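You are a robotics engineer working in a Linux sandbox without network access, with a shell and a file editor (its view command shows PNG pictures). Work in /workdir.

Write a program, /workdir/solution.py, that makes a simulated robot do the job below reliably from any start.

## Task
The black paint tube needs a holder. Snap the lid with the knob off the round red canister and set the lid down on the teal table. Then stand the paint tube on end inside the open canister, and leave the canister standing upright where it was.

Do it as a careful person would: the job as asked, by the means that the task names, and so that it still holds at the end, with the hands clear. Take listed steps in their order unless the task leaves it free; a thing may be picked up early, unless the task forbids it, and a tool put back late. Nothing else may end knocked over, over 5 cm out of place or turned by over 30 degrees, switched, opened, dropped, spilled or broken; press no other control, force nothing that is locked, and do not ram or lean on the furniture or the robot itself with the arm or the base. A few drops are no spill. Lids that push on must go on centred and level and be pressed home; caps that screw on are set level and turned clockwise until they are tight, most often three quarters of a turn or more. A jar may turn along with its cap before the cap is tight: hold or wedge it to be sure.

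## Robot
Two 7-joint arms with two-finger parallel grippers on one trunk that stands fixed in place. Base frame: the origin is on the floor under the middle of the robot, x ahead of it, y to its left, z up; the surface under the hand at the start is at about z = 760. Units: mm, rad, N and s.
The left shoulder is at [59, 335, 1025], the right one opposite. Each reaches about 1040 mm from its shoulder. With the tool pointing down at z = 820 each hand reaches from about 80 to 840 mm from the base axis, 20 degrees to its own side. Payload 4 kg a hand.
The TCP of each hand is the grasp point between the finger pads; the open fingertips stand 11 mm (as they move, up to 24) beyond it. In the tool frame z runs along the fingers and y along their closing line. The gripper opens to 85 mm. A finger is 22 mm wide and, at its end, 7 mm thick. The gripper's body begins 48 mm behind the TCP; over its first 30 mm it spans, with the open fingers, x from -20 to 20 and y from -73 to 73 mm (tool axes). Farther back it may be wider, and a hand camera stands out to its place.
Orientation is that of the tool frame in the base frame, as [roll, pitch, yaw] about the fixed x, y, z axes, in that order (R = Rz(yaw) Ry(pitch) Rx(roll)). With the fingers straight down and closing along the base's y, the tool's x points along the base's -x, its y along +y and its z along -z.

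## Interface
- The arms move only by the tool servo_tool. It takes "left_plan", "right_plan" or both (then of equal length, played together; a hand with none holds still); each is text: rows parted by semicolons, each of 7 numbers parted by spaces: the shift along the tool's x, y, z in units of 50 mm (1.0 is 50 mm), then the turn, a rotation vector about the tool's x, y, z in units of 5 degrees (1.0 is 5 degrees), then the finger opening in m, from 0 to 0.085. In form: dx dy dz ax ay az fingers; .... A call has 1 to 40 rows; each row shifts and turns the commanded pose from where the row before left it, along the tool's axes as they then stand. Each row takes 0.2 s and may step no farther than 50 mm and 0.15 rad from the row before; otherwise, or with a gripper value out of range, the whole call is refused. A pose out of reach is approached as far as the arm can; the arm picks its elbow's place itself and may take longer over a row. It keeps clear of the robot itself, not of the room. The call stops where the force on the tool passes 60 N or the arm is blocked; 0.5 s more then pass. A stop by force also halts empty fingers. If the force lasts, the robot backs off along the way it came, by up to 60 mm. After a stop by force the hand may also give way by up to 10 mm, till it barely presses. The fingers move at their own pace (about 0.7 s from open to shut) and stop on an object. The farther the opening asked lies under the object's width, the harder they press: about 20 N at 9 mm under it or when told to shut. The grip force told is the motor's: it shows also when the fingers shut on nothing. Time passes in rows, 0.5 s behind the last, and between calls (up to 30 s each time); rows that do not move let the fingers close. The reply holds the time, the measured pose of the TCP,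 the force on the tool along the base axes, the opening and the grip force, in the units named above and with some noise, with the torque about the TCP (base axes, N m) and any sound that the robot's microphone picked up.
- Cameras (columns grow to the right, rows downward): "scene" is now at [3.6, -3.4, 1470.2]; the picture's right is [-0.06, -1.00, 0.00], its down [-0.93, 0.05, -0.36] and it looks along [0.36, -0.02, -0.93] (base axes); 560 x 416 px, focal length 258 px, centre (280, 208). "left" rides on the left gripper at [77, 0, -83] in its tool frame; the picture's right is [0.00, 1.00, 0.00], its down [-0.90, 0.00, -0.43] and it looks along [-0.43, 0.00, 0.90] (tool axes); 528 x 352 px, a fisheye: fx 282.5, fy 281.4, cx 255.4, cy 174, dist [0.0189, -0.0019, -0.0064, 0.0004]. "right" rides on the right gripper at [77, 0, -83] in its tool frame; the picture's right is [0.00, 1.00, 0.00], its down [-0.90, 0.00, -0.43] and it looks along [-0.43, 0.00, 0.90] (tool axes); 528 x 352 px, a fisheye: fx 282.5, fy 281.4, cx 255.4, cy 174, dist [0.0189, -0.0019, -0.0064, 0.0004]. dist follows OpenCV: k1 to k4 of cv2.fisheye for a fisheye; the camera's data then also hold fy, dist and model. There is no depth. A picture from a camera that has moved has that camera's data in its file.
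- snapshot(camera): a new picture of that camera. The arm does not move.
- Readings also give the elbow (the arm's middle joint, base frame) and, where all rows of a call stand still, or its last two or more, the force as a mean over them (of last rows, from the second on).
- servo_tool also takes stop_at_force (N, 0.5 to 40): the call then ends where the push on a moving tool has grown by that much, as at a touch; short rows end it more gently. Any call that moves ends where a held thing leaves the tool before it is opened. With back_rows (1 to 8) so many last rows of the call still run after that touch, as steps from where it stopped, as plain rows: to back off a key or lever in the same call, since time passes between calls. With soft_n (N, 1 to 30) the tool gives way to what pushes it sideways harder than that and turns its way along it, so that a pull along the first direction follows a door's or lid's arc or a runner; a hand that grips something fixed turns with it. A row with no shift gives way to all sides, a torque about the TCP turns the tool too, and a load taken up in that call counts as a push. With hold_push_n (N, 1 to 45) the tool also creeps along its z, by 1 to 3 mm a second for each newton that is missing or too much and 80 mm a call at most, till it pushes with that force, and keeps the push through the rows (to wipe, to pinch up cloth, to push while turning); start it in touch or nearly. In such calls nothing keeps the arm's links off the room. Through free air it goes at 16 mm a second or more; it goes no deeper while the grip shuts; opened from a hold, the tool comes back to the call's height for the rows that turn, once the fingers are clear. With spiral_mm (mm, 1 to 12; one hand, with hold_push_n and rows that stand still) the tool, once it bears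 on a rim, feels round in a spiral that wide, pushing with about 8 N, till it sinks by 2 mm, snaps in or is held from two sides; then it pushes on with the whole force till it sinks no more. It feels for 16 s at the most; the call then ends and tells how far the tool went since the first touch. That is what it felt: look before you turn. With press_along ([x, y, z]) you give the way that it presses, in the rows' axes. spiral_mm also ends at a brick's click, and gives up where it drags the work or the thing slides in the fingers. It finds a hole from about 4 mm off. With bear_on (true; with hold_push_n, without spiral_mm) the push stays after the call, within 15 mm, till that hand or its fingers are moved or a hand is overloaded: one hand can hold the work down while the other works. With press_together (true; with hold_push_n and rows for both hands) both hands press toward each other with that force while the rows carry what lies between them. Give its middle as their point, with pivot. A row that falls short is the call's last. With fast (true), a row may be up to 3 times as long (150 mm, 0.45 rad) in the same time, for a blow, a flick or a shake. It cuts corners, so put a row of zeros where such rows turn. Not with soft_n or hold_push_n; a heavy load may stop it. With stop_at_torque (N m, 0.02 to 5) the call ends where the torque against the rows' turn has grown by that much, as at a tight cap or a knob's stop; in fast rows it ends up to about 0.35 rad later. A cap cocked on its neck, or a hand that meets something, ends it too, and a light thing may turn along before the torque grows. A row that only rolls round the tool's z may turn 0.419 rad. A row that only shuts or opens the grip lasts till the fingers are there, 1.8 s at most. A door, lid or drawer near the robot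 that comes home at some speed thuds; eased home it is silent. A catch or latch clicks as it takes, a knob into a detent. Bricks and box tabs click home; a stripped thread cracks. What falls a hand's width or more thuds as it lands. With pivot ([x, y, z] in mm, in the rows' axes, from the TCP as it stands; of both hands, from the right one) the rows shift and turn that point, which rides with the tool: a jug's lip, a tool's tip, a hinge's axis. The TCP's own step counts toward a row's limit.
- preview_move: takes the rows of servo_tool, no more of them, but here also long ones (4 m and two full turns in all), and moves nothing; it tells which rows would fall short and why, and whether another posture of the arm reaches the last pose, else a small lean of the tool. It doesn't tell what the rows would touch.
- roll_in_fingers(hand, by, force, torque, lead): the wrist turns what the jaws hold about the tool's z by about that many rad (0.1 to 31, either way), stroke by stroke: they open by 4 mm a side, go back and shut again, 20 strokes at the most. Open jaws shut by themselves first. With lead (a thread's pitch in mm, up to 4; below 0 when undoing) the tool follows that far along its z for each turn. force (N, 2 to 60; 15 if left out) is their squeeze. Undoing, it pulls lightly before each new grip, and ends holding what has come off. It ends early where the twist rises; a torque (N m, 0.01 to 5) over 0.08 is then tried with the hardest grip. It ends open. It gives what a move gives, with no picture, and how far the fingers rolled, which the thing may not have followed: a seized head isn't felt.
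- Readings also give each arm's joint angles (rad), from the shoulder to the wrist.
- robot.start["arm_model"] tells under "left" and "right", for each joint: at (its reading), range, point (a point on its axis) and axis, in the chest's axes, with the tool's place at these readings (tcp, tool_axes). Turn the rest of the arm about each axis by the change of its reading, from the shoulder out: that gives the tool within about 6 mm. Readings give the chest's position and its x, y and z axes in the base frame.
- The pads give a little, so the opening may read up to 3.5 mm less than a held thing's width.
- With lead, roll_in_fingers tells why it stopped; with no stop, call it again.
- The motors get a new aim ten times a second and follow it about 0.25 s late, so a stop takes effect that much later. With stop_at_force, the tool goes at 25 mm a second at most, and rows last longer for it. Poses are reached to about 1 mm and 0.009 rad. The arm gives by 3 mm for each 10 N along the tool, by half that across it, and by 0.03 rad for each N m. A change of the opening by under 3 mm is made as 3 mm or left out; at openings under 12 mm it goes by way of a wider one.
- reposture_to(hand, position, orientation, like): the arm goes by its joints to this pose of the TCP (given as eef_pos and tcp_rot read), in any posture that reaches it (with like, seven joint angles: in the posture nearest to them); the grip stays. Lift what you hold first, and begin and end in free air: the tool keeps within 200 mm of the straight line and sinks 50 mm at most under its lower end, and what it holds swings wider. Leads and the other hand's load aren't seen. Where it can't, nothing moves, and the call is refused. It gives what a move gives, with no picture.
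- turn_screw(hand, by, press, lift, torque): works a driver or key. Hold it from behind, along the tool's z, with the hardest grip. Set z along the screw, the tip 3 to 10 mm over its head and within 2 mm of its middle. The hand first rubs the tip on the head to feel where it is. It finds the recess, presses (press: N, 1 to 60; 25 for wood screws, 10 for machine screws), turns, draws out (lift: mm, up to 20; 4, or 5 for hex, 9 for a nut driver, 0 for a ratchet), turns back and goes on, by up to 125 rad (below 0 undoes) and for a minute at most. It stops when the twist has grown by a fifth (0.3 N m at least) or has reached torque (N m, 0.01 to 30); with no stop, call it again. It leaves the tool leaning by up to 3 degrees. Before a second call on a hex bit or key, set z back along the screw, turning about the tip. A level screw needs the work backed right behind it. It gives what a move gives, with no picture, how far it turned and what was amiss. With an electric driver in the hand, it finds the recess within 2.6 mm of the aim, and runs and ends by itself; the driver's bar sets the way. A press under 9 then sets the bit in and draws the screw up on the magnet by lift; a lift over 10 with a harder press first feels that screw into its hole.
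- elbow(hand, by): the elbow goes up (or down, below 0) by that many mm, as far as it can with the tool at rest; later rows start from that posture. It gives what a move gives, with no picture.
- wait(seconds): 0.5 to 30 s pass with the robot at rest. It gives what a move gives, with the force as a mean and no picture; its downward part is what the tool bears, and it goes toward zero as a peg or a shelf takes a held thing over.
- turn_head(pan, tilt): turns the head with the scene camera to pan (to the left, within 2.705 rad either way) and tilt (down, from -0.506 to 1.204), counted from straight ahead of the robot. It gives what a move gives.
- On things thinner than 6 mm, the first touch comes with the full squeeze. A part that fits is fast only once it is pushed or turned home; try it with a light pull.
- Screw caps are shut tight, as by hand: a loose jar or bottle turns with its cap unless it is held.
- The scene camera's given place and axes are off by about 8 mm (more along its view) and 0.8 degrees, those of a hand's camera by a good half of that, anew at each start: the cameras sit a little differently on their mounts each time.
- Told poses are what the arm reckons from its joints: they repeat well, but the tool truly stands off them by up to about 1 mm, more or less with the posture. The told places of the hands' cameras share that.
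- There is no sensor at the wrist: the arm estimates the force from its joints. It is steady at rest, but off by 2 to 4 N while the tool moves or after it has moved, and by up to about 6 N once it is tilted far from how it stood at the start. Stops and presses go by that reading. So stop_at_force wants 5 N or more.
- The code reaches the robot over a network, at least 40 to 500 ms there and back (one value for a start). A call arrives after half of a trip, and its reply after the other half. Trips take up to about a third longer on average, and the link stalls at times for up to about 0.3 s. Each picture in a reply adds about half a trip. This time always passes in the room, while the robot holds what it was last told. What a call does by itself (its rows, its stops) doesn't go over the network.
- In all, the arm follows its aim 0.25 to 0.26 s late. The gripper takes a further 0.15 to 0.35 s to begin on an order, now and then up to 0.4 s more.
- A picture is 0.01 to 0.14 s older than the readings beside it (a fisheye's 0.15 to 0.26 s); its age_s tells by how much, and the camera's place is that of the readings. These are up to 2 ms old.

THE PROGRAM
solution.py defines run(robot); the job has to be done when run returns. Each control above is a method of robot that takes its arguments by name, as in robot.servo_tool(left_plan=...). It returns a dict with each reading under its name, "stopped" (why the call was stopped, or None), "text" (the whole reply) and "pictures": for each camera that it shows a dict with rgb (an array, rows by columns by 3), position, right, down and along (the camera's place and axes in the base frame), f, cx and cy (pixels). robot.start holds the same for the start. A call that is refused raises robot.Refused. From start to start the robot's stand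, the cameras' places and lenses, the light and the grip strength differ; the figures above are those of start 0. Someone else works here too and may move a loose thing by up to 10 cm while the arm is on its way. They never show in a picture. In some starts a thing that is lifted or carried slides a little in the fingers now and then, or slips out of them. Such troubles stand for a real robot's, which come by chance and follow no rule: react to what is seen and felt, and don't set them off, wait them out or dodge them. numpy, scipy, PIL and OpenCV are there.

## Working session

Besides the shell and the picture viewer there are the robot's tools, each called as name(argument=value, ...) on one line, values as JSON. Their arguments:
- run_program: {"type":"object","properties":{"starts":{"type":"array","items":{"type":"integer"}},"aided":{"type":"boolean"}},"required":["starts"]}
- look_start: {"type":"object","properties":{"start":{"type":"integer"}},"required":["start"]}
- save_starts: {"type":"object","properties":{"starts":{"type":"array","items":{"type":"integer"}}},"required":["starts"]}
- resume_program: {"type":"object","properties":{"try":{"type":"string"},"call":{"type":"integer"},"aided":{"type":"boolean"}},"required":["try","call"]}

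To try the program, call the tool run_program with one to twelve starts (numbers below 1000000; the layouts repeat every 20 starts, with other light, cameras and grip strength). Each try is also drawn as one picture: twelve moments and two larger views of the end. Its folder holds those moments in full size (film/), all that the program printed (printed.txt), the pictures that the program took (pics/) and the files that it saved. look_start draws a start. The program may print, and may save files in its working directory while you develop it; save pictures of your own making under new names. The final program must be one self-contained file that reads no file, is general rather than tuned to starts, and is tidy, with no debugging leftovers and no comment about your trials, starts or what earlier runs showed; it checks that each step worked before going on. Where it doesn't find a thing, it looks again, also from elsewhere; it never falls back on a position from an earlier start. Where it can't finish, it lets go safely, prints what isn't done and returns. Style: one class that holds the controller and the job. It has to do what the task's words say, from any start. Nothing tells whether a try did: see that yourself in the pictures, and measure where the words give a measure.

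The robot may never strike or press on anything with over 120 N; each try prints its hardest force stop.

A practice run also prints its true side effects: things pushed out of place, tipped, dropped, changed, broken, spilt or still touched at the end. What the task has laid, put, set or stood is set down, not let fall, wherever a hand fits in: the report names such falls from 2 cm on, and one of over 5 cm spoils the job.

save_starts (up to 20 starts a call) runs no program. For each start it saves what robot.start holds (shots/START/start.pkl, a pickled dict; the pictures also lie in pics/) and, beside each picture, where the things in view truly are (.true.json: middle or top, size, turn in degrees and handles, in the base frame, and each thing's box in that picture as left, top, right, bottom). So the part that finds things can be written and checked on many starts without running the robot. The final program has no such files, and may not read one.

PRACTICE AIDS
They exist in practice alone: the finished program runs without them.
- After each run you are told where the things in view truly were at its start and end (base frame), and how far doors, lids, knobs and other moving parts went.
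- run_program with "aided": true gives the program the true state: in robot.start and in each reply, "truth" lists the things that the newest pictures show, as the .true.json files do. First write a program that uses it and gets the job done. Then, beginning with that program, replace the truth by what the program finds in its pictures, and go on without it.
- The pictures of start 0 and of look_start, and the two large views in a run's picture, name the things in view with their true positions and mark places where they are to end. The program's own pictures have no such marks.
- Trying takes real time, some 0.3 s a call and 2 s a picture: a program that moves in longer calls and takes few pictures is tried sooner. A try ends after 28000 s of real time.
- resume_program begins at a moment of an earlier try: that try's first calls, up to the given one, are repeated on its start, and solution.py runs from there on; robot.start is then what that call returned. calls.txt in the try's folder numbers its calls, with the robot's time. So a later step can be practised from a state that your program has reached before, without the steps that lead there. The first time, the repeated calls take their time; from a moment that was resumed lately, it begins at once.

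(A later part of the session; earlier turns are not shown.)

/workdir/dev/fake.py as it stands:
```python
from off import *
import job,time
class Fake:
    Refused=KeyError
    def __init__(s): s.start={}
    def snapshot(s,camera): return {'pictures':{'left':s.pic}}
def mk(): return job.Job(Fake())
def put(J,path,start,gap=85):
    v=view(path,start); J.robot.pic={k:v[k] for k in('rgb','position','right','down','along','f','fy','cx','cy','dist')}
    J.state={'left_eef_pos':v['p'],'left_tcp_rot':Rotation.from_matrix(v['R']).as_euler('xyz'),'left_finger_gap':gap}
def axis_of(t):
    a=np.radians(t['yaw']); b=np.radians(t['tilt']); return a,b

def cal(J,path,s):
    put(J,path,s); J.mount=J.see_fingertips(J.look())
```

```bash
cd /workdir; sed -n 420,970p dev/job.py
```

```text
            self.release()
            raise RuntimeError(f"the fingers did not close on the {name}")
        self.held, self.picked_at, self.hold = name, self.hand(), np.linalg.inv(self.hand()) @ thing

    def release(self):
        if self.hold is not None:
            self.let_go_at[self.held] = self.hand() @ self.hold
        self.hold = None
        self.set_fingers(min(self.held_width + 24, self.OPEN))

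    def check_load(self, stopped):
        if self.hold is None:
            return
        if stopped:
            self.state = self.robot.wait(seconds=0.5)
        if self.state["left_finger_gap"] < self.held_width / 3:
            self.release()
            raise RuntimeError("what the hand held has slipped out")

    # ------------------------------------------------------------------ moving

    def hand(self, side="left"):
        turn = Rotation.from_euler("xyz", self.state[f"{side}_tcp_rot"])
        return self.pose(self.state[f"{side}_eef_pos"], turn.as_matrix())

    def rows(self, goal, step=40.0, side="left", pivot=np.zeros(3)):
        """Rows to the goal that take the pivot, a point in the tool frame, straight there."""
        change = np.linalg.inv(self.hand(side) @ self.pose(pivot)) @ goal @ self.pose(pivot)
        shift, turn = change[:3, 3], Rotation.from_matrix(change[:3, :3]).as_rotvec()
        count = 1 + int(max(np.linalg.norm(shift) / step, np.linalg.norm(turn) / 0.1))
        way = [self.pose(share * shift, Rotation.from_rotvec(share * turn).as_matrix())
               @ self.pose(-pivot) for share in np.linspace(0, 1, count + 1)]
        rows = [[*(np.linalg.inv(before) @ after)[:3, 3] / 50, *np.degrees(turn) / count / 5,
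                 self.opening[side] / 1000] for before, after in zip(way, way[1:])]
        return [" ".join(f"{value:.5f}" for value in row) for row in rows]

    def play(self, rows, side="left", **options):
        """Run the rows; tell why they were stopped, if they were."""
        for first in range(0, len(rows), 40):
            plan = {f"{side}_plan": "; ".join(rows[first:first + 40])}
            self.state = self.robot.servo_tool(**plan, **options)
            if self.state["stopped"]:
                return self.state["stopped"]
        return None

    def move(self, goal, step=40.0, touch=None, pivot=np.zeros(3), leeway=12.0):
        """Go straight to the goal. With touch (N), stop at a contact and tell if there was one."""
        rows = self.rows(goal, step, pivot=pivot)
        stopped = self.play(rows, **({"stop_at_force": touch} if touch else {}))
        self.check_load(stopped)
        if stopped and not touch:
            raise RuntimeError(f"the arm was stopped: {stopped}")
        if not stopped and np.linalg.norm(self.hand()[:3, 3] - goal[:3, 3]) > leeway:
            raise RuntimeError("the arm fell short of a pose")
        return bool(stopped)

    def rise(self, height):
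        if self.height(self.hand()) < height - 5:
            self.move(self.at_height(self.hand(), height), leeway=50)

    def travel(self, goal):
        """Go to the goal over the things on the table, opening an empty hand once it is clear."""
        if self.turn_between(self.hand(), goal) > 0.7:
            self.reposture(self.at_height(goal, self.TURNING_HEIGHT))
        height = max(190, self.height(goal))
        self.rise(height)
        if self.hold is None:
            self.opening["left"] = self.OPEN
        self.move(self.at_height(goal, height))
        if self.height(goal) < height:
            self.move(goal)

    def reposture(self, goal):
        """Go by the joints, high over the table, to the goal or as near it as the arm's usual
        elbow-up posture allows. If the robot finds no way there, it is asked again."""
        self.rise(self.TURNING_HEIGHT)
        if self.hold is None and self.opening["left"] < self.OPEN:
            self.set_fingers(self.OPEN)
        position = [*np.clip(goal[:2, 3], *self.HIGH_RANGE).tolist(), float(goal[2, 3])]
        angles = Rotation.from_matrix(goal[:3, :3]).as_euler("xyz").tolist()
        yaw = (np.arctan2(-goal[1, 0], -goal[0, 0]) + 1.4) % (2 * np.pi) - 1.4
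        posture = [*self.POSTURE[:6], float(np.clip(self.POSTURE[6] - yaw, -3, 3))]
        for attempts_left in reversed(range(self.ATTEMPTS)):
            try:
                self.state = self.robot.reposture_to(hand="left", position=position,
                                                     orientation=angles, like=posture)
                break
            except self.robot.Refused:
                if not attempts_left:
                    raise
        self.check_load(self.state["stopped"])
        if self.state["stopped"]:
            raise RuntimeError(f"the arm was stopped: {self.state['stopped']}")

    def set_fingers(self, opening):
        self.opening["left"] = opening
        self.play([f"0 0 0 0 0 0 {opening / 1000:.5f}"] * 3)

    # ------------------------------------------------------------------ finding things

    def look(self):
        """A picture from the left hand, with the camera's place corrected and the hand masked."""
        view = dict(self.robot.snapshot(camera="left")["pictures"]["left"])
        view["hand"] = self.hand()
        told = self.pose(view["position"], np.column_stack([view["right"], view["down"],
                                                            view["along"]]))
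        camera = view["hand"] @ self.mount @ np.linalg.inv(view["hand"]) @ told
        view["position"], view["axes"] = camera[:3, 3], camera[:3, :3]
        red, green, blue = cv2.split(cv2.GaussianBlur(view["rgb"].astype(np.float32), (0, 0), 0.7))
        view["red"] = np.clip((red - green) / (red + green + 30), -0.15, 0.2)
        view["yellow"] = (green - blue) / (green + blue + 30)
        view["green"] = np.minimum(view["yellow"], -1.5 * view["red"])
        view["dark"] = -np.log(np.maximum(red, green) + 30)
        view["whole"] = view["clear"] = np.pad(np.ones_like(red[2:-2, 2:-2]), 2)
        gripper = self.gripper(self.state["left_finger_gap"])
        view = self.masked(view, [self.apply(view["hand"], part) for part in gripper])
        self.views = self.views[-1:] + [view]
        return view

    def see_fingertips(self, view):
        """The camera's shift, and its roll about the line to the TCP, by the open fingers."""
        half = self.OPEN / 2
        pads = [self.box((-9.6, 9.6), (s * half, s * (half + 7.6)), (-26, 11)) for s in (-1, 1)]
        links = [np.vstack([self.box((-8, 16), (s * 46, s * 60), (2,)),
                            self.box((-8, 20), (s * 46, s * 80), (-30,))]) for s in (-1, 1)]
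        links.append(self.box((-25, 15), (-60, 60), (-20, -35)))
        view = dict(view, clear=view["whole"])
        line = self.apply(np.linalg.inv(view["hand"]), view["position"])

        def mount(x):
            roll = np.radians(x[3]) * line / np.linalg.norm(line)
            return self.pose(x[:3], Rotation.from_rotvec(roll).as_matrix())

        def seen(x, parts):
            return [self.apply(view["hand"] @ np.linalg.inv(mount(x)), part) for part in parts]

        for shift in sorted(self.box((0, -8, 8), (0, -5, 5), (0, -9, 9)), key=np.linalg.norm):
            x = np.append(shift, 0)
            for reach in (16, 12, 6, 3, 3):
                x, trust = self.fit(self.masked(view, seen(x, links)), "dark", x, (reach,),
                                    lambda x: seen(x, pads), lambda x: x[3:], in_view=0.2)
            if trust > 0.88 and np.linalg.norm(x[:3]) < 25 and abs(x[3]) < 1.5:
                return mount(x)
        return None

    def gripper(self, gap):
        """Convex parts that cover the fingers and their links, in the tool frame."""
        half, tip = gap / 2, 11 + 12.5 * np.sqrt(max(0.0, 1 - (gap / self.OPEN) ** 2))
        parts = []
        for s in (-1, 1):
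            pad = self.box((-12, 12), (s * (half - 1.5), s * (half + 9)), (tip + 2, tip - 38))
            parts.append(np.vstack([pad, self.box((-12, 14), (s * (half + 16),), (tip - 10,)),
                                    self.box((-12, 20), (s * (half + 25),), (-35,))]))
            parts.append(self.box((-12, 20), (s * (half + 5), s * 80), (tip - 32, -48)))
        return parts

    def see_lid(self, view, last=None):
        """The lid's pose: the middle of its edge, with z toward the knob."""
        lid = self.see_level_lid(view)
        return self.see_fallen_lid(view, last) if lid is None and "lid" in self.let_go_at else lid

    def see_level_lid(self, view):
        best, best_trust = None, 0.65
        for model, edge in ((self.closed_model, self.SEAT), (self.lid_model, 0.0)):
            for x, y, _ in self.candidates(view, "red", edge + 10, 0, 43):
                place, _ = self.fit(view, "red", (x, y), (12, 6),
                                    lambda x: [model + [*x, self.TABLE]])
                foot, trust = self.fit(view, "red", (*place, self.TABLE), (6, 3, 3),
                                       lambda x: [model + x], lambda x: [0.1 * (x[2] - self.TABLE)])
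                distance = view["position"][2] - self.TABLE - edge
                if abs(foot[2] - self.TABLE) < (distance / 80) ** 2:
                    foot = np.append(place, self.TABLE)
                if trust > best_trust and self.TABLE <= foot[2] < self.TABLE + 25:
                    lid = self.see_knob(view, self.pose(foot + edge * self.UP))
                    if lid is not None:
                        best, best_trust = lid, trust
        return best

    def see_fallen_lid(self, view, last):
        """A lid that lies askew or on its knob."""
        places = [(x, y, self.TABLE + height) for height in (30, self.RIM)
                  for x, y, _ in self.candidates(view, "red", height, 0, 38)]
        if last is not None:
            places.append(last[:3, 3])
        best, best_trust = None, 0.7
        for place, tilt in product(places, ((30, 0), (-30, 0), (0, 30), (0, -30))):
            skirt, trust = self.fit_skirt(view, place, tilt)
            if trust > best_trust and self.could_be_lid(skirt):
                best, best_trust = skirt, trust
        if best is None:
            return None
        edge = self.pose(-self.SKIRT * self.UP)
        lid = self.see_knob(view, best @ edge)
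        return best @ np.diag([1, -1, -1, 1]) @ edge if lid is None else lid

    def fit_skirt(self, view, place, tilt):
        """One picture leaves the tilt in doubt, so the one before is fitted with it. There the
        lid may seem to lie a little aside."""
        def lying(x):
            return self.pose(x[:3], Rotation.from_rotvec([*np.radians(x[3:5]), 0]).as_matrix())

        def now(x):
            return [self.apply(lying(x), self.skirt_model)]

        def before(x):
            return [now(x)[0] + [*x[5:], 0]]

        x = np.array([*place, *tilt, 0.0, 0.0])
        for reach in (16, 8, 3, 3):
            miss, _, visible = self.edges(self.views[0], "red", before(x), reach)
            x, trust = self.fit(view, "red", x, (reach,), now,
                                lambda x: np.append(miss(before(x)), x[5:]), in_view=0.6)
            if not trust:
                break
        return lying(x), min(trust, self.share_on_edges(miss(before(x)), visible, in_view=0.6))

    def could_be_lid(self, skirt):
        """The canister's mouth has the lid's outline too, so there the face has to be red."""
        face = self.apply(skirt, 0.6 * self.skirt_model)[None]
        red = max(np.median(self.sample(view["red"], self.project(view, face)))
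                  for view in self.views)
        return (0 < self.height(skirt) < self.RIM + 40 and skirt[2, 2] > 0.64
                and (red > 0.15 or np.linalg.norm(self.under(skirt) - self.canister) > 65))

    def see_knob(self, view, lid):
        """The lid's pose, centred on the wooden knob that is seen near its middle."""
        offsets = np.dstack(np.meshgrid(np.arange(-24.0, 25), np.arange(-24.0, 25), [self.KNOB]))
        pixels = self.project(view, self.apply(lid, offsets))
        yellow, red = self.sample(view["yellow"], pixels), self.sample(view["red"], pixels)
        wood = (yellow > np.median(yellow) + 0.06) & (red > 0.02)
        count, labels, stats, _ = cv2.connectedComponentsWithStats(wood.astype(np.uint8))
        if count < 2:
            return None
        label = 1 + stats[1:, cv2.CC_STAT_AREA].argmax()
        _, _, width, length, area = stats[label]
        if area < 150 or max(width, length) > 34:
            return None
        return lid @ self.pose(offsets[labels == label].mean(0) - self.KNOB * self.UP)

    def see_canister(self, view):
        """The middle of the foot of the open, upright canister."""
        guesses = [(x, y) for x, y, _ in self.candidates(view, "red", self.SEAT, 0, 43)]
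        if self.canister is not None:
            guesses.append(self.canister[:2])
        if self.hold is not None:
            view = self.masked(view, [self.apply(view["hand"] @ self.hold, 1.1 * self.tube_model)])
        best, best_trust = None, 0.6
        for guess in guesses:
            place, trust = self.fit(view, "red", guess, (12, 6, 3, 3),
                                    lambda x: [self.canister_model + [*x, self.TABLE]])
            foot = np.append(place, self.TABLE)
            lidless = all(self.see_knob(view, self.pose(foot + edge * self.UP)) is None
                          for edge in (0, self.SEAT))
            if trust > best_trust and lidless:
                best, best_trust = foot, trust
        return best

    def canister_is_below(self, view):
        """Whether, past the held tube, the canister's inside is seen where it should be."""
        view = self.masked(view, [self.apply(view["hand"] @ self.hold, 1.15 * self.tube_model)])
        inside = self.canister + 40 * self.UP + self.disc(range(6, 40, 4))
        pixels = self.project(view, inside[None])
        red = self.sample(view["red"], pixels)[self.sample(view["clear"], pixels) > 0.99]
        return len(red) > 10 and (red > -0.045).mean() > 0.8

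    def see_free_spot(self, view, lid):
        """The place near the canister with the most bare, smooth teal table around it."""
        light = np.log(cv2.GaussianBlur(view["rgb"][..., 0].astype(np.float32), (0, 0), 1) + 30)
        grain = np.abs(light - cv2.GaussianBlur(light, (0, 0), 2.5))
        bare = (view["red"] < -0.015) * view["clear"] * np.maximum(1 - grain / 0.05, 0)
        if not self.is_seated(lid):
            under_lid = self.silhouette(view, self.apply(lid, 1.2 * self.lid_model))
            cv2.fillConvexPoly(bare, under_lid, 0.8)
        self.bare = self.from_above(view, bare, 0)
        room = cv2.GaussianBlur(self.bare, (0, 0), 50 / self.MAP_PITCH)
        distance = np.linalg.norm(self.map - self.canister[:2], axis=-1)
        spot = self.map[np.unravel_index(np.argmax(room - 0.0005 * distance), room.shape)]
        under = self.map[np.linalg.norm(self.map - spot, axis=-1) < 70]
        return spot if self.share_not_bare(under) < 0.03 else None

    def see_lying_tube(self, view, last=None):
        """A poorer outline will do near where the tube was last seen or let go."""
        def is_near(xy, limit):
            return expected is not None and np.linalg.norm(xy - expected[:2, 3], axis=-1) < limit

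        expected = self.let_go_at.get("paint tube") if last is None else last
        bars = self.candidates(view, "dark", 10, 52, 17, weights=1 + 2 * is_near(self.map, 110))
        guesses = [(x, y, heading + flip) for x, y, heading in bars for flip in (0, np.pi)]
        if last is not None:
            guesses = [guess for guess in guesses if is_near(guess[:2], 60)]
            guesses.append((*last[:2, 3], np.arctan2(last[1, 2], last[0, 2])))
        models = [self.tube_model] + [self.overturned_tube_model] * ("paint tube" in self.let_go_at)
        best, best_trust = None, 0.6
        for guess, model in product(guesses, models):
            x, trust = self.fit(view, "dark", guess, (12, 6, 3, 3),
                                lambda x: [self.apply(self.lying(x), model)])
            trust += self.tube_likeness(view, self.lying(x)) + 0.25 * is_near(x[:2], 110)
            if trust > best_trust:
                best, best_trust = self.lying(x), trust
        return best

    def tube_likeness(self, view, tube):
        """What colours add to the trust in a tube's outline: it has to be dark between lighter
        sides with little red about, and the green blob tells its ends apart."""
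        zone = self.box((0,), np.arange(-28, 29, 4), np.arange(-55, 60, 5)).reshape(15, -1, 3)
        strips = self.project(view, self.apply(tube, zone))
        dark = self.sample((view["dark"] + 6) * view["clear"], strips)
        contrast = np.percentile(dark[3:12], 75) - np.median(dark[[0, 1, -2, -1]])
        if contrast < 0.3 or np.mean(self.sample(view["red"], strips) > 0.15) > 0.14:
            return -1.0
        patch = self.BLOB + self.box((0,), np.arange(-8, 9, 2), np.arange(-16, 17, 2))
        green = self.sample(view["green"], self.project(view, self.apply(tube, patch[None])))
        return 0.15 if np.percentile(green, 85) > 0.04 else 0.0

    def measure_hold(self):
        """Look how the tube sits in the fingers, by its outline and its paint blob."""
        view = self.look()
        held = view["hand"] @ self.hold

        def slid(x):
            turn = Rotation.from_rotvec(np.radians(x[3:])).as_matrix()
            return held @ self.pose(self.WAIST + x[:3] - turn @ self.WAIST, turn)

        blob = self.see_blob(view, held)
        seen = view
        if blob is not None:
            seen = dict(view, clear=view["clear"].copy())
            cv2.circle(seen["clear"], blob.astype(int).tolist(), 32, 0, -1)

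        def further(x):
            row = self.project(view, self.apply(slid(x), self.BLOB))[1]
            return np.r_[0.3 * x, [0 if blob is None else row - blob[1]] * 20]

        x, trust = self.fit(seen, "dark", np.zeros(6), (24, 12, 6, 3, 3),
                            lambda x: [self.apply(slid(x), self.tube_model)], further, in_view=0.4)
        if trust > 0.5:
            self.hold = np.linalg.inv(view["hand"]) @ slid(x)
        return view

    def see_blob(self, view, tube):
        """The pixel in the middle of the green paint on the tube."""
        u, v = self.project(view, self.apply(tube, self.BLOB)).astype(int)
        window = np.s_[max(v - 30, 0):v + 16, max(u - 28, 0):u + 29]
        green = cv2.GaussianBlur(view["green"], (0, 0), 1)[window]
        if green.size == 0 or green.max() < 0.07:
            return None
        _, labels, stats, middles = cv2.connectedComponentsWithStats(
            (green > 0.7 * green.max()).astype(np.uint8))
        label = labels.flat[green.argmax()]
        if not 15 < stats[label, cv2.CC_STAT_AREA] < 500:
            return None
        return middles[label] + [window[1].start, window[0].start]

    def see_standing_tube(self, view, tube):
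        """The pose of a tube on end. The canister's inside is as dark as it is, but redder."""
        view = dict(view, dark=view["dark"] - 3 * view["red"])
        cap = self.apply(tube, self.CAP)

        def standing(x):
            axes = Rotation.from_rotvec(np.radians(x[2:])).as_matrix() @ tube[:3, :3]
            return self.pose(cap + [x[0], x[1], 0] - axes @ self.CAP, axes)

        best, best_trust = None, 0.5
        for lean in self.box((0, -12, 12), (0, -12, 12), (0,)):
            x, trust = self.fit(view, "dark", [0, 0, *lean], (24, 12, 6, 3, 3),
                                lambda x: [self.apply(standing(x), self.tube_model)],
                                lambda x: np.tile(x * [0.1, 0.1, 0, 0, 0.01], 20))
            if trust > best_trust:
                best, best_trust = standing(x), trust
        return best

    # ------------------------------------------------------------------ working with pictures

    def from_above(self, view, image, height):
        """The image laid out on the map, as if all that it shows were that high over the table."""
        points = np.dstack([self.map, np.full(self.map.shape[:2], self.TABLE + height)])
        return self.sample(image, self.project(view, points))

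    def candidates(self, view, feature, height, half_length, radius, weights=1):
        """(x, y, heading) of the few places where a disc or round-ended bar stands out most."""
        clear = self.from_above(view, view["clear"], height)
        values = self.from_above(view, view[feature], height) * clear
        span = np.arange(-25, 26) * self.MAP_PITCH
        dx, dy = np.meshgrid(span, span, indexing="ij")
        headings = np.arange(0, np.pi, np.pi / 18 if half_length else np.pi)
        scores = []
        for heading in headings:
            along = np.abs(dx * np.cos(heading) + dy * np.sin(heading))
            across = dy * np.cos(heading) - dx * np.sin(heading)
            outside = np.hypot(np.maximum(along - half_length, 0), across) - radius
            ring, means = (outside > 8) & (outside < 26), []
            for zone in (outside < -3, ring & (across > 0), ring & (across < 0)):
                kernel = (zone / zone.sum()).astype(np.float32)
                seen = cv2.filter2D(clear, -1, kernel)
                means.append(cv2.filter2D(values, -1, kernel) / np.where(seen > 0.5, seen, np.nan))
            scores.append(np.nan_to_num(means[0] - np.maximum(means[1], means[2])))
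        score, heading = np.max(scores, 0) * weights, headings[np.argmax(scores, 0)]
        score[np.linalg.norm(self.map, axis=-1) > self.REACH] = 0
        found = []
        while len(found) < (10 if half_length else 5) and score.max() > 0.1:
            best = np.unravel_index(score.argmax(), score.shape)
            found.append((*self.map[best], heading[best]))
            score[np.linalg.norm(self.map - self.map[best], axis=-1) < 50] = 0
        return found

    def fit(self, view, feature, guess, reaches, parts, further=lambda x: [], in_view=0.8):
        """Adjust x until the outlines of the convex parts(x) lie on edges in the view.

        There is a round for each reach; further(x) gives more residuals. Returns x and the trust
        in it, which is the share of the outlines that lies on an edge.
        """
        x = np.array(guess, float)
        for reach in reaches:
            miss, found, visible = self.edges(view, feature, parts(x), reach)
            if found.mean() < 0.15:
                return x, 0.0
            x = least_squares(lambda x: np.append(miss(parts(x)), further(x)), x, loss="cauchy",
                              f_scale=max(1.0, reach / 3), x_scale="jac", max_nfev=12).x
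        return x, self.share_on_edges(miss(parts(x)), visible, in_view)

    @staticmethod
    def share_on_edges(misses, visible, in_view):
        """Of the visible outline, where no less than the share in_view counts as visible."""
        return (np.abs(misses) < 1.5).sum() / max(visible.sum(), in_view * len(visible))

    def edges(self, view, feature, parts, reach):
        """Look within reach (pixels) across the parts' outlines for where the feature falls off.

        Returns a function that tells by how much moved parts miss these edges, then which points
        of the outlines have an edge, and which are visible.
        """
        blends, pixels, normals = zip(*(self.outline(view, part) for part in parts))
        pixels, normals = np.vstack(pixels), np.vstack(normals)
        steps = np.arange(-reach - 1.5, reach + 1.6, 0.5)
        lines = pixels[:, None] + steps[:, None] * normals[:, None]
        values, clear = self.sample(view[feature], lines), self.sample(view["clear"], lines) > 0.99
        fall = (values[:, :-6] - values[:, 6:]) * (clear[:, :-6] & clear[:, 6:])
        near = np.abs(np.arange(fall.shape[1]) - fall.argmax(1)[:, None]) <= 4
        weights = np.maximum(fall - 0.6 * fall.max(1)[:, None], 0) * near + 1e-12
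        edges = pixels + (weights @ steps[3:-3] / weights.sum(1))[:, None] * normals
        visible = clear[:, len(steps) // 2]
        found = visible & (fall.max(1) > {"red": 0.06, "dark": 0.2}[feature])

        def miss(moved):
            points = np.vstack([blend @ part for blend, part in zip(blends, moved)])
            return ((self.project(view, points) - edges) * normals).sum(1)[found]

        return miss, found, visible

    def outline(self, view, part, count=120):
        """Points round the outline of a convex part: as blends of its points, as pixels, and the
        outward normals there."""
        rays = part - view["position"]
        rays = rays @ self.axes(rays.mean(0), view["axes"][:, 0])
        flat = (rays[:, :2] / np.maximum(rays[:, 2:], 1)).astype(np.float32)
        corners = cv2.convexHull(flat, returnPoints=False)[:, 0]
        corners = np.append(corners, corners[0])
        run = np.append(0, np.cumsum(np.linalg.norm(np.diff(flat[corners], axis=0), axis=1)))
        at = np.interp((np.arange(count) + 0.5) * run[-1] / count, run, np.arange(len(corners)))
        first, second = corners[at.astype(int)], corners[at.astype(int) + 1]
        blends = np.zeros((count, len(part)))
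        blends[np.arange(count), first] = 1 - at % 1
        blends[np.arange(count), second] = at % 1
        pixels = self.project(view, blends @ part)
        ahead = self.project(view, blends @ part + 0.01 * (part[second] - part[first])) - pixels
        ahead /= np.linalg.norm(ahead, axis=1, keepdims=True) + 1e-12
        return blends, pixels, ahead[:, ::-1] * [1, -1]

    def silhouette(self, view, part):
        return np.round(self.outline(view, part)[1]).astype(np.int32)

    def masked(self, view, parts):
        clear = view["clear"].copy()
        for part in parts:
            cv2.fillConvexPoly(clear, self.silhouette(view, part), 0)
        return dict(view, clear=clear)

    @staticmethod
    def project(view, points):
        x, y, z = np.moveaxis((points - view["position"]) @ view["axes"], -1, 0)
        radius = np.hypot(x, y) + 1e-9
        angle = np.minimum(np.arctan2(radius, z), 1.6)
        scale = angle * np.polyval([*view["dist"][::-1], 1.0], angle ** 2) / radius
        return np.stack([view["cx"] + view["f"] * x * scale,
                         view["cy"] + view["fy"] * y * scale], axis=-1)

    @staticmethod
    def sample(image, pixels):
        return cv2.remap(image, pixels.astype(np.float32), None, cv2.INTER_LINEAR)

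    # ------------------------------------------------------------------ geometry

    def over(self, place, height):
        """The pose with the fingers straight down, that high over the place on the table."""
        return self.pose([place[0], place[1], self.TABLE + height], self.axes(-self.UP, [-1, 0, 0]))

    def height(self, pose):
        return pose[2, 3] - self.TABLE

    def at_height(self, pose, height):
        return self.shifted(pose, (height - self.height(pose)) * self.UP)

    def shifted(self, pose, shift):
        return self.pose(shift) @ pose

    def under(self, pose):
        return self.at_height(pose, 0)[:3, 3]

    def disc(self, radii):
        return self.solid([(0, 0, radius, radius) for radius in radii])

    def apart(self, pose, other):
        """How far two poses lie from each other, within 70 mm along their axes."""
        ends = 70 * np.vstack([np.eye(3), -np.eye(3)])
        return np.linalg.norm(self.apply(pose, ends) - self.apply(other, ends), axis=1).max()

    @staticmethod
    def turn_between(pose, other):
        return Rotation.from_matrix(pose[:3, :3].T @ other[:3, :3]).magnitude()

    @staticmethod
    def pose(position, axes=np.eye(3)):
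        pose = np.eye(4)
        pose[:3, :3], pose[:3, 3] = axes, position
        return pose

    @staticmethod
    def apply(pose, points):
        return points @ pose[:3, :3].T + pose[:3, 3]

    @staticmethod
    def axes(z, x):
        """The rotation with this z axis whose x axis is nearest to this x."""
        z = np.asarray(z, float) / np.linalg.norm(z)
        y = np.cross(z, x)
        y /= np.linalg.norm(y)
        return np.column_stack([np.cross(y, z), y, z])

    @staticmethod
    def box(xs, ys, zs):
        return np.array([[x, y, z] for x in xs for y in ys for z in zs], float)

    @staticmethod
    def solid(rings):
        angles = np.linspace(0, 2 * np.pi, 36, endpoint=False)
        return np.array([[offset + x_radius * np.cos(angle), y_radius * np.sin(angle), z]
                         for z, offset, x_radius, y_radius in rings for angle in angles])


def run(robot):
    Job(robot).run()
```

```bash
cd /workdir; cat dev/t48.py; cat dev/x12.py; ls /tmp/fallen.pkl; cut -c1-220 runs/079_start124/log.txt | head -70
```

```text
from fake import *
from multiprocessing import Pool
from collections import Counter
CAL={}
def one(d):
    run,c,p0,p1,lid,prevlid,can,ok=d; s=int(run.split('start')[1]); J=mk()
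    if c not in CAL: cal(J,c,s); CAL[c]=J.mount
    J.mount=CAL[c]
    if J.mount is None: return None
    J.canister=np.array([*can[:2],760.])
    put(J,p0,s); J.look(); put(J,p1,s); view=J.look(); h=J.height(J.hand())
    r=J.see_fallen_lid(view,J.pose([lid[0]+5,lid[1]-5,lid[2]+10]) if h<200 else None)
    k=('close' if h<200 else 'far')+('-moved' if prevlid is None or np.abs(np.array(prevlid[:3])-lid[:3]).max()>3 else '')
    if r is None: return k,'none'
    e=J.apply(r,np.array([0,0,22.]))-lid[:3]; t=np.degrees(np.arccos(r[2,2]))
    return k,'ok' if np.linalg.norm(e[:2])<(6 if h<200 else 14) and abs(t-lid[3])<(10 if h<200 else 25) else 'bad' if np.linalg.norm(e)<30 else 'wrong thing'
D=pickle.load(open('/tmp/fallen.pkl','rb'))
with Pool(2) as P: print(sorted(Counter(o for o in P.map(one,D,8) if o).items()))
class X(Logged):
    """takes the overturned lid over and over, at several heights"""
    def get_ready(s):
        super().get_ready()
        s.let_go_at['lid']=s.hand(); s.canister=np.array([*s.known['canister'][:2],760.])
    def run(s):
        s.get_ready(); res={}
        for h in [51,54,57]*5:
            s.SKIRT_GRIP=h
            try: s.remove_lid(); r='ok'
            except s.troubles as e: r=str(e).split()[-3:]; r=' '.join(r); s.let_go()
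            res.setdefault(h,[]).append((r,s.held_width))
        for h in res: print(h,res[h])
def run(robot): X(robot).run()
/tmp/fallen.pkl
      TRUE canister [370.  59. 800.   0.  90.]
      TRUE paint tube [ 329. -190.  775.    1.  160.]
      TRUE lid [491. 170. 782. 142. -56.]
      TRUE gift box [570. 300. 808.   0. 102.]
      TRUE stapler [370. 280. 776.   0. 110.]
t=26.1 play [505.5  99.  875.6] [0.0, 0.0, -1.0] gap 44.4 q [ 0.   0.8 -0.8  1.5  0.6  1.1  2.2] 
t=26.9 play [505.5  99.  875.6] [0.0, 0.0, -1.0] gap 44.4 q [ 0.   0.8 -0.8  1.5  0.6  1.1  2.2] 
t=28.4 play [ 505.1   99.6 1010.1] [-0.0, -0.0, -1.0] gap 85.2 q [-0.   0.6 -0.9  1.3  0.5  1.4  2.3] 
t=30.1 repo [ 349.9   99.8 1080.1] [-0.0, -0.0, -1.0] gap 85.2 q [-0.2  0.3 -1.1  1.6  0.3  1.4  2.2] 
   look 1 cal [0. 0. 0.]
t=31.5 repo [ 370.    59.5 1079.8] [-0.0, -0.0, -1.0] gap 85.2 q [ 0.   0.4 -1.   1.4  0.3  1.5  2.1] 
   look 2 cal [ 4.8 -1.   4.3]
   see_level_lid None
   see_fallen_lid (array([489.7, 181.5, 800. ]), array([  0.3, -31.4, -47.9]), -89.4)
t=36.0 repo [ 490.3  181.4 1079.7] [-0.0, -0.0, -1.0] gap 85.2 q [-0.2  0.5 -1.   1.3  0.4  1.5  2.5] 
   look 3 cal [ 4.8 -1.   4.3]
   spot [488. 104.]
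t=41.5 repo [ 534.1  181.8 1010.1] [-0.0, 0.0, -1.0] gap 85.2 q [-0.2  0.6 -0.9  1.3  0.5  1.4  0.9] 
t=42.5 play [534.6 180.9 949.6] [0.0, -0.0, -1.0] gap 85.2 q [-0.2  0.7 -0.9  1.5  0.5  1.3  0.8] 
t=43.5 play [534.5 182.2 894.2] [-0.0, 0.0, -1.0] gap 85.2 q [-0.2  0.8 -0.8  1.5  0.6  1.1  0.8] 
   look 4 cal [ 4.8 -1.   4.3]
   see_level_lid None
   see_fallen_lid (array([501.4, 156.2, 798.2]), array([ 1.2, 31.7, 47.7]), 87.9)
t=47.5 play [ 534.1  182.1 1010.8] [-0.0, 0.0, -1.0] gap 85.2 q [-0.2  0.6 -0.9  1.3  0.5  1.4  0.9] 
t=53.0 repo [ 502.5  183.4 1010. ] [-0.02, -0.55, -0.83] gap 85.2 q [-0.7  0.7 -1.2  1.6  0.1  1.1  2.5] 
t=54.0 play [502.8 182.6 949.8] [-0.02, -0.56, -0.83] gap 85.2 q [-0.7  0.8 -1.1  1.7  0.1  0.9  2.6] 
t=54.8 play [502.2 183.4 919.1] [-0.02, -0.55, -0.84] gap 85.2 q [-0.7  0.8 -1.1  1.7  0.2  0.8  2.6] 
   look 5 cal [ 4.8 -1.   4.3]
   see_level_lid None
   see_fallen_lid (array([488.2, 182.5, 798.5]), array([ -0.5, -32.3, -47.3]), -90.8)
t=57.8 play [ 501.9  184.1 1010.2] [-0.02, -0.55, -0.84] gap 85.2 q [-0.7  0.7 -1.2  1.6  0.1  1.1  2.5] 
t=63.4 repo [ 532.7  182.6 1010.1] [-0.0, -0.0, -1.0] gap 85.2 q [-0.2  0.6 -0.9  1.3  0.5  1.4  0.9] 
t=64.3 play [533.  182.2 949.9] [-0.0, -0.0, -1.0] gap 85.2 q [-0.2  0.7 -0.9  1.5  0.5  1.3  0.8] 
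t=65.3 play [532.  182.3 891.5] [0.0, 0.01, -1.0] gap 85.2 q [-0.2  0.7 -0.8  1.6  0.6  1.1  0.8] 
   look 6 cal [ 4.8 -1.   4.3]
   see_level_lid None
   see_fallen_lid (array([502.4, 154.5, 799.7]), array([ 0.4, 32.5, 47.2]), 89.3)
t=69.4 play [ 532.8  183.7 1010.5] [0.01, 0.0, -1.0] gap 85.2 q [-0.2  0.6 -0.9  1.3  0.5  1.4  0.9] 
t=75.1 repo [ 502.7  182.8 1009.9] [-0.01, -0.57, -0.82] gap 85.2 q [-0.8  0.7 -1.2  1.6  0.1  1.   2.5] 
t=76.2 play [503.1 181.9 949.6] [-0.01, -0.57, -0.82] gap 85.2 q [-0.7  0.8 -1.1  1.7  0.1  0.9  2.6] 
t=77.2 play [502.2 181.8 920.5] [-0.01, -0.57, -0.82] gap 85.2 q [-0.7  0.8 -1.1  1.8  0.2  0.8  2.6] 
   look 7 cal [ 4.8 -1.   4.3]
   see_level_lid None
   see_fallen_lid (array([489.7, 182.5, 798.8]), array([ -0.4, -32.7, -47.1]), -90.8)
t=80.2 play [ 502.2  182.3 1010.4] [-0.0, -0.57, -0.82] gap 85.2 q [-0.8  0.7 -1.2  1.6  0.1  1.   2.6] 
t=85.8 repo [ 534.1  182.  1010.5] [0.0, -0.0, -1.0] gap 85.2 q [-0.2  0.6 -0.9  1.3  0.5  1.4  0.9] 
t=86.8 play [534.4 182.  949.2] [-0.0, 0.0, -1.0] gap 85.2 q [-0.2  0.7 -0.9  1.4  0.5  1.3  0.8] 
t=87.8 play [534.1 182.2 892.3] [-0.0, 0.0, -1.0] gap 85.2 q [-0.2  0.8 -0.8  1.5  0.6  1.1  0.8] 
   look 8 cal [ 4.8 -1.   4.3]
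   see_level_lid None
   see_fallen_lid (array([503.3, 154.8, 799.7]), array([ 0.4, 32.6, 47.1]), 89.2)
t=92.0 play [ 533.7  183.7 1010.1] [-0.0, -0.0, -1.0] gap 85.2 q [-0.2  0.6 -0.9  1.3  0.5  1.4  0.9] 
t=97.7 repo [ 503.4  182.3 1009.9] [-0.01, -0.57, -0.82] gap 85.2 q [-0.8  0.7 -1.2  1.6  0.1  1.   2.6] 
t=98.7 play [503.3 183.4 949.5] [-0.01, -0.57, -0.82] gap 85.2 q [-0.7  0.8 -1.1  1.7  0.1  0.9  2.6] 
t=99.4 play [504.5 182.  920.4] [-0.01, -0.57, -0.82] gap 85.2 q [-0.7  0.8 -1.1  1.7  0.2  0.8  2.6] 
   look 9 cal [ 4.8 -1.   4.3]
   see_level_lid None
   see_fallen_lid (array([489.9, 182.5, 799.8]), array([ -0.6, -32.9, -46.9]), -91.1)
LETGO
t=102.9 play [504.1 182.4 970.5] [-0.01, -0.56, -0.83] gap 85.2 q [-0.7  0.8 -1.1  1.7  0.1  0.9  2.6] 
t=103.7 play [ 504.1  182.7 1010.8] [-0.01, -0.56, -0.83] gap 85.2 q [-0.7  0.7 -1.2  1.6  0.1  1.   2.5] 
t=106.4 repo [ 369.6   59.2 1079.8] [-0.0, 0.0, -1.0] gap 85.2 q [ 0.   0.4 -1.   1.4  0.4  1.5  2.1] 
   look 10 cal [ 4.8 -1.   4.3]
   see_level_lid None
   see_fallen_lid (array([488.6, 182.4, 799.3]), array([ -0.2, -31.6, -47.8]), -90.3)
t=111.4 repo [ 488.6  182.6 1080.2] [-0.0, 0.0, -1.0] gap 85.2 q [-0.3  0.5 -1.   1.3  0.4  1.6  2.4] 
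   look 11 cal [ 4.8 -1.   4.3]
   spot [488. 100.]
t=116.9 repo [ 533.3  182.4 1009.9] [-0.0, 0.0, -1.0] gap 85.2 q [-0.2  0.6 -0.9  1.3  0.5  1.4  0.9] 
t=117.9 play [533.2 181.9 950.7] [0.0, -0.01, -1.0] gap 85.2 q [-0.2  0.7 -0.9  1.5  0.5  1.2  0.8] 
```

```bash
cd /workdir; ls runs/079_start124/pics | head -30; cat dev/log.py; cat dev/mont.py
```

```text
031_left.json
031_left.png
033_left.json
033_left.png
036_left.json
036_left.png
041_left.json
041_left.png
048_left.json
048_left.png
054_left.json
054_left.png
061_left.json
061_left.png
068_left.json
068_left.png
075_left.json
075_left.png
080_left.json
080_left.png
083_left.json
083_left.png
088_left.json
088_left.png
094_left.json
094_left.png
100_left.json
100_left.png
106_left.json
106_left.png


class Logged(Job):
    def __init__(s, robot):
        super().__init__(robot)
        s.f=open('log.txt','w'); s.known={}; s.n=0
        np.set_printoptions(precision=1,suppress=True,linewidth=200)
        s.note(robot.start)
    def log(s,*a): print(*a,file=s.f,flush=True)
    def note(s,r):
        for t in r.get('truth',[]):
            if t['name'] in('canister','lid','paint tube','gift box','stapler'):
                v=np.array(t['centre']+[t['tilt'],t['yaw']]); o=s.known.get(t['name'])
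                if o is None or np.abs(o-v).max()>0.5:
                    s.log('      TRUE',t['name'],v); s.known[t['name']]=v
    def rep(s,what):
        ex=[l[:110] for l in s.state['text'].split('\n') if not l.startswith(('left_','right_','chest','head','clock','left joints','right joints'))]
        s.log(f"t={s.state['clock']:.1f}",what,s.hand()[:3,3],s.hand()[:3,2].round(2).tolist(),'gap',s.state['left_finger_gap'],'q',np.array(s.state['left_joint angles']),ex or '')
        s.note(s.state)
    def play(s,*a,**k):
        r=super().play(*a,**k); s.rep('play'); return r
    def reposture(s,*a,**k):
        try: return super().reposture(*a,**k)
        finally: s.rep('repo')
    def look(s):
        real=s.robot.snapshot
        class P:
            def snapshot(_,**k):
                r=real(**k); s.note(r); return r
        rb=s.robot; s.robot=P()
        try: v=super().look()
        finally: s.robot=rb
        s.n+=1; s.log('   look',s.n,'cal',s.mount[:3,3]); return v
    def measure_hold(s):
        h=s.hold; v=super().measure_hold(); P=v['hand']@s.hold
        s.log('   hold',P[:3,3],'lean',np.degrees(-P[:3,2]),'FAILED' if h is s.hold else ''); return v
    def canister_is_below(s,view):
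        r=super().canister_is_below(view)
        view = s.masked(view, [s.apply(view["hand"] @ s.hold, 1.1 * s.tube_model)])
        disc = s.solid([(40, 0, radius, radius) for radius in range(6, 40, 4)])
        pixels = s.project(view, (s.canister + disc)[None])
        red = s.sample(view["red"], pixels)[s.sample(view["clear"], pixels) > 0.99]
        s.log('   below',r,len(red),len(red) and np.percentile(red,[3,10,50]).round(3).tolist()); return r
    def take_lid(s,lid):
        g=s.lid_grip(lid); s.log('   take',g[:3,3],'yaw',round(np.degrees(np.arctan2(-g[1,0],-g[0,0]))),'crowd',round(s.crowding(g),3),'ontable',s.is_on_table(lid)); super().take_lid(lid)
    def see_free_spot(s,view,lid):
        r=super().see_free_spot(view,lid); cv2.imwrite(f'bare{s.n}.png',(255*s.bare[::-1,::-1]).astype(np.uint8)); s.log('   spot',r); return r
    def let_go(s):
        s.log('LETGO'); super().let_go()
def _wrap(n):
    def f(s,*a,**k):
        r=getattr(Job,n)(s,*a,**k)
        s.log('  ',n,r if r is None or r.ndim==1 else (r[:3,3],np.degrees(r[:3,2]),round(float(np.degrees(np.arctan2(r[1,2],r[0,2]))),1))); return r
    setattr(Logged,n,f)
for _n in('see_level_lid','see_fallen_lid','see_canister','see_lying_tube','see_standing_tube'): _wrap(_n)
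def run(robot):
    Logged(robot).run()
import sys,cv2,numpy as np
out=sys.argv[1]; cols=int(sys.argv[2]); sc=float(sys.argv[3])
ims=[cv2.imread(f) for f in sys.argv[4:]]
H=max(i.shape[0] for i in ims); W=max(i.shape[1] for i in ims)
L=[]
for f,i in zip(sys.argv[4:],ims):
    c=np.zeros((H,W,3),np.uint8); c[:i.shape[0],:i.shape[1]]=i
    c=cv2.resize(c,None,fx=sc,fy=sc,interpolation=cv2.INTER_CUBIC if sc>1 else cv2.INTER_AREA)
    cv2.putText(c,'/'.join(f.split('/')[1::2]),(3,14),0,0.45,(0,255,255),1); L.append(c)
while len(L)%cols: L.append(L[0]*0)
cv2.imwrite(out,np.vstack([np.hstack(L[i:i+cols]) for i in range(0,len(L),cols)]))
```

```bash
cd /workdir; P=runs/079_start124/pics; python dev/mont.py v/a.png 2 1 $P/033_left.png $P/036_left.png $P/041_left.png $P/048_left.png
```

```text
(no output)
```

View /workdir/v/a.png

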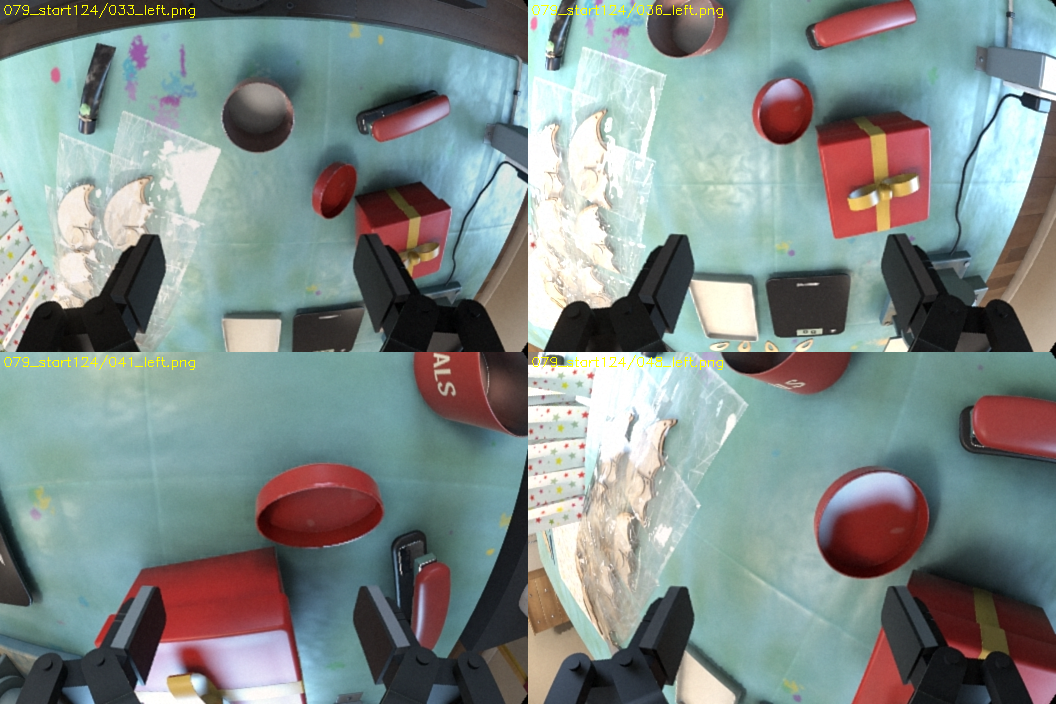

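```bash
cd /workdir/dev; cat fake.py; cat t41.py; nproc
```

```text
from off import *
import job,time
class Fake:
    Refused=KeyError
    def __init__(s): s.start={}
    def snapshot(s,camera): return {'pictures':{'left':s.pic}}
def mk(): return job.Job(Fake())
def put(J,path,start,gap=85):
    v=view(path,start); J.robot.pic={k:v[k] for k in('rgb','position','right','down','along','f','fy','cx','cy','dist')}
    J.state={'left_eef_pos':v['p'],'left_tcp_rot':Rotation.from_matrix(v['R']).as_euler('xyz'),'left_finger_gap':gap}
def axis_of(t):
    a=np.radians(t['yaw']); b=np.radians(t['tilt']); return a,b

def cal(J,path,s):
    put(J,path,s); J.mount=J.see_fingertips(J.look())
from fake import *
import re,time
from multiprocessing import Pool
def cases(run):
    L=sorted(glob.glob(run+'/pics/*_left.png')); L=[p for p in L if '/000_' not in p]
    out=[]; n=0; lid=None; prev=None; can=None; calk=None; hist={}; last=None
    for l in open(run+'/log.txt'):
        m=re.search(r'look (\d+) cal (.*)',l)
        if m:
            n=int(m[1]); hist[n]=lid
            if calk is None and re.search(r'[1-9]',m[2]): calk=n-2
        if 'TRUE lid' in l: lid=[float(x) for x in re.findall(r'-?\d+\.?\d*',l)]; 
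        if 'TRUE canister' in l: can=[float(x) for x in re.findall(r'-?\d+\.?\d*',l)]
        if 'see_fallen_lid' in l and lid: out.append((L[n-2],L[n-1],lid,hist.get(n-1),can,'None' not in l))
    return L[calk],out
if __name__=='__main__':
    runs=[r for r in sorted(glob.glob('../runs/*')) if os.path.exists(r+'/log.txt') and 'see_fallen_lid' in open(r+'/log.txt').read() and 'TRUE lid' in open(r+'/log.txt').read()]
    D=[]
    for r in runs:
        try: c,C=cases(r)
        except Exception as e: print(r,'skip',e); continue
        seen={}; k=0
        for x in C:
            key=str(x[2]); seen[key]=seen.get(key,0)+1
            if seen[key]<=6: D.append((r,c,*x)); k+=1
        print(r[8:],k,sorted({round(x[2][3]) for x in C}),end='; ')
    pickle.dump(D,open('/tmp/fallen.pkl','wb')); print(len(D))
2
```

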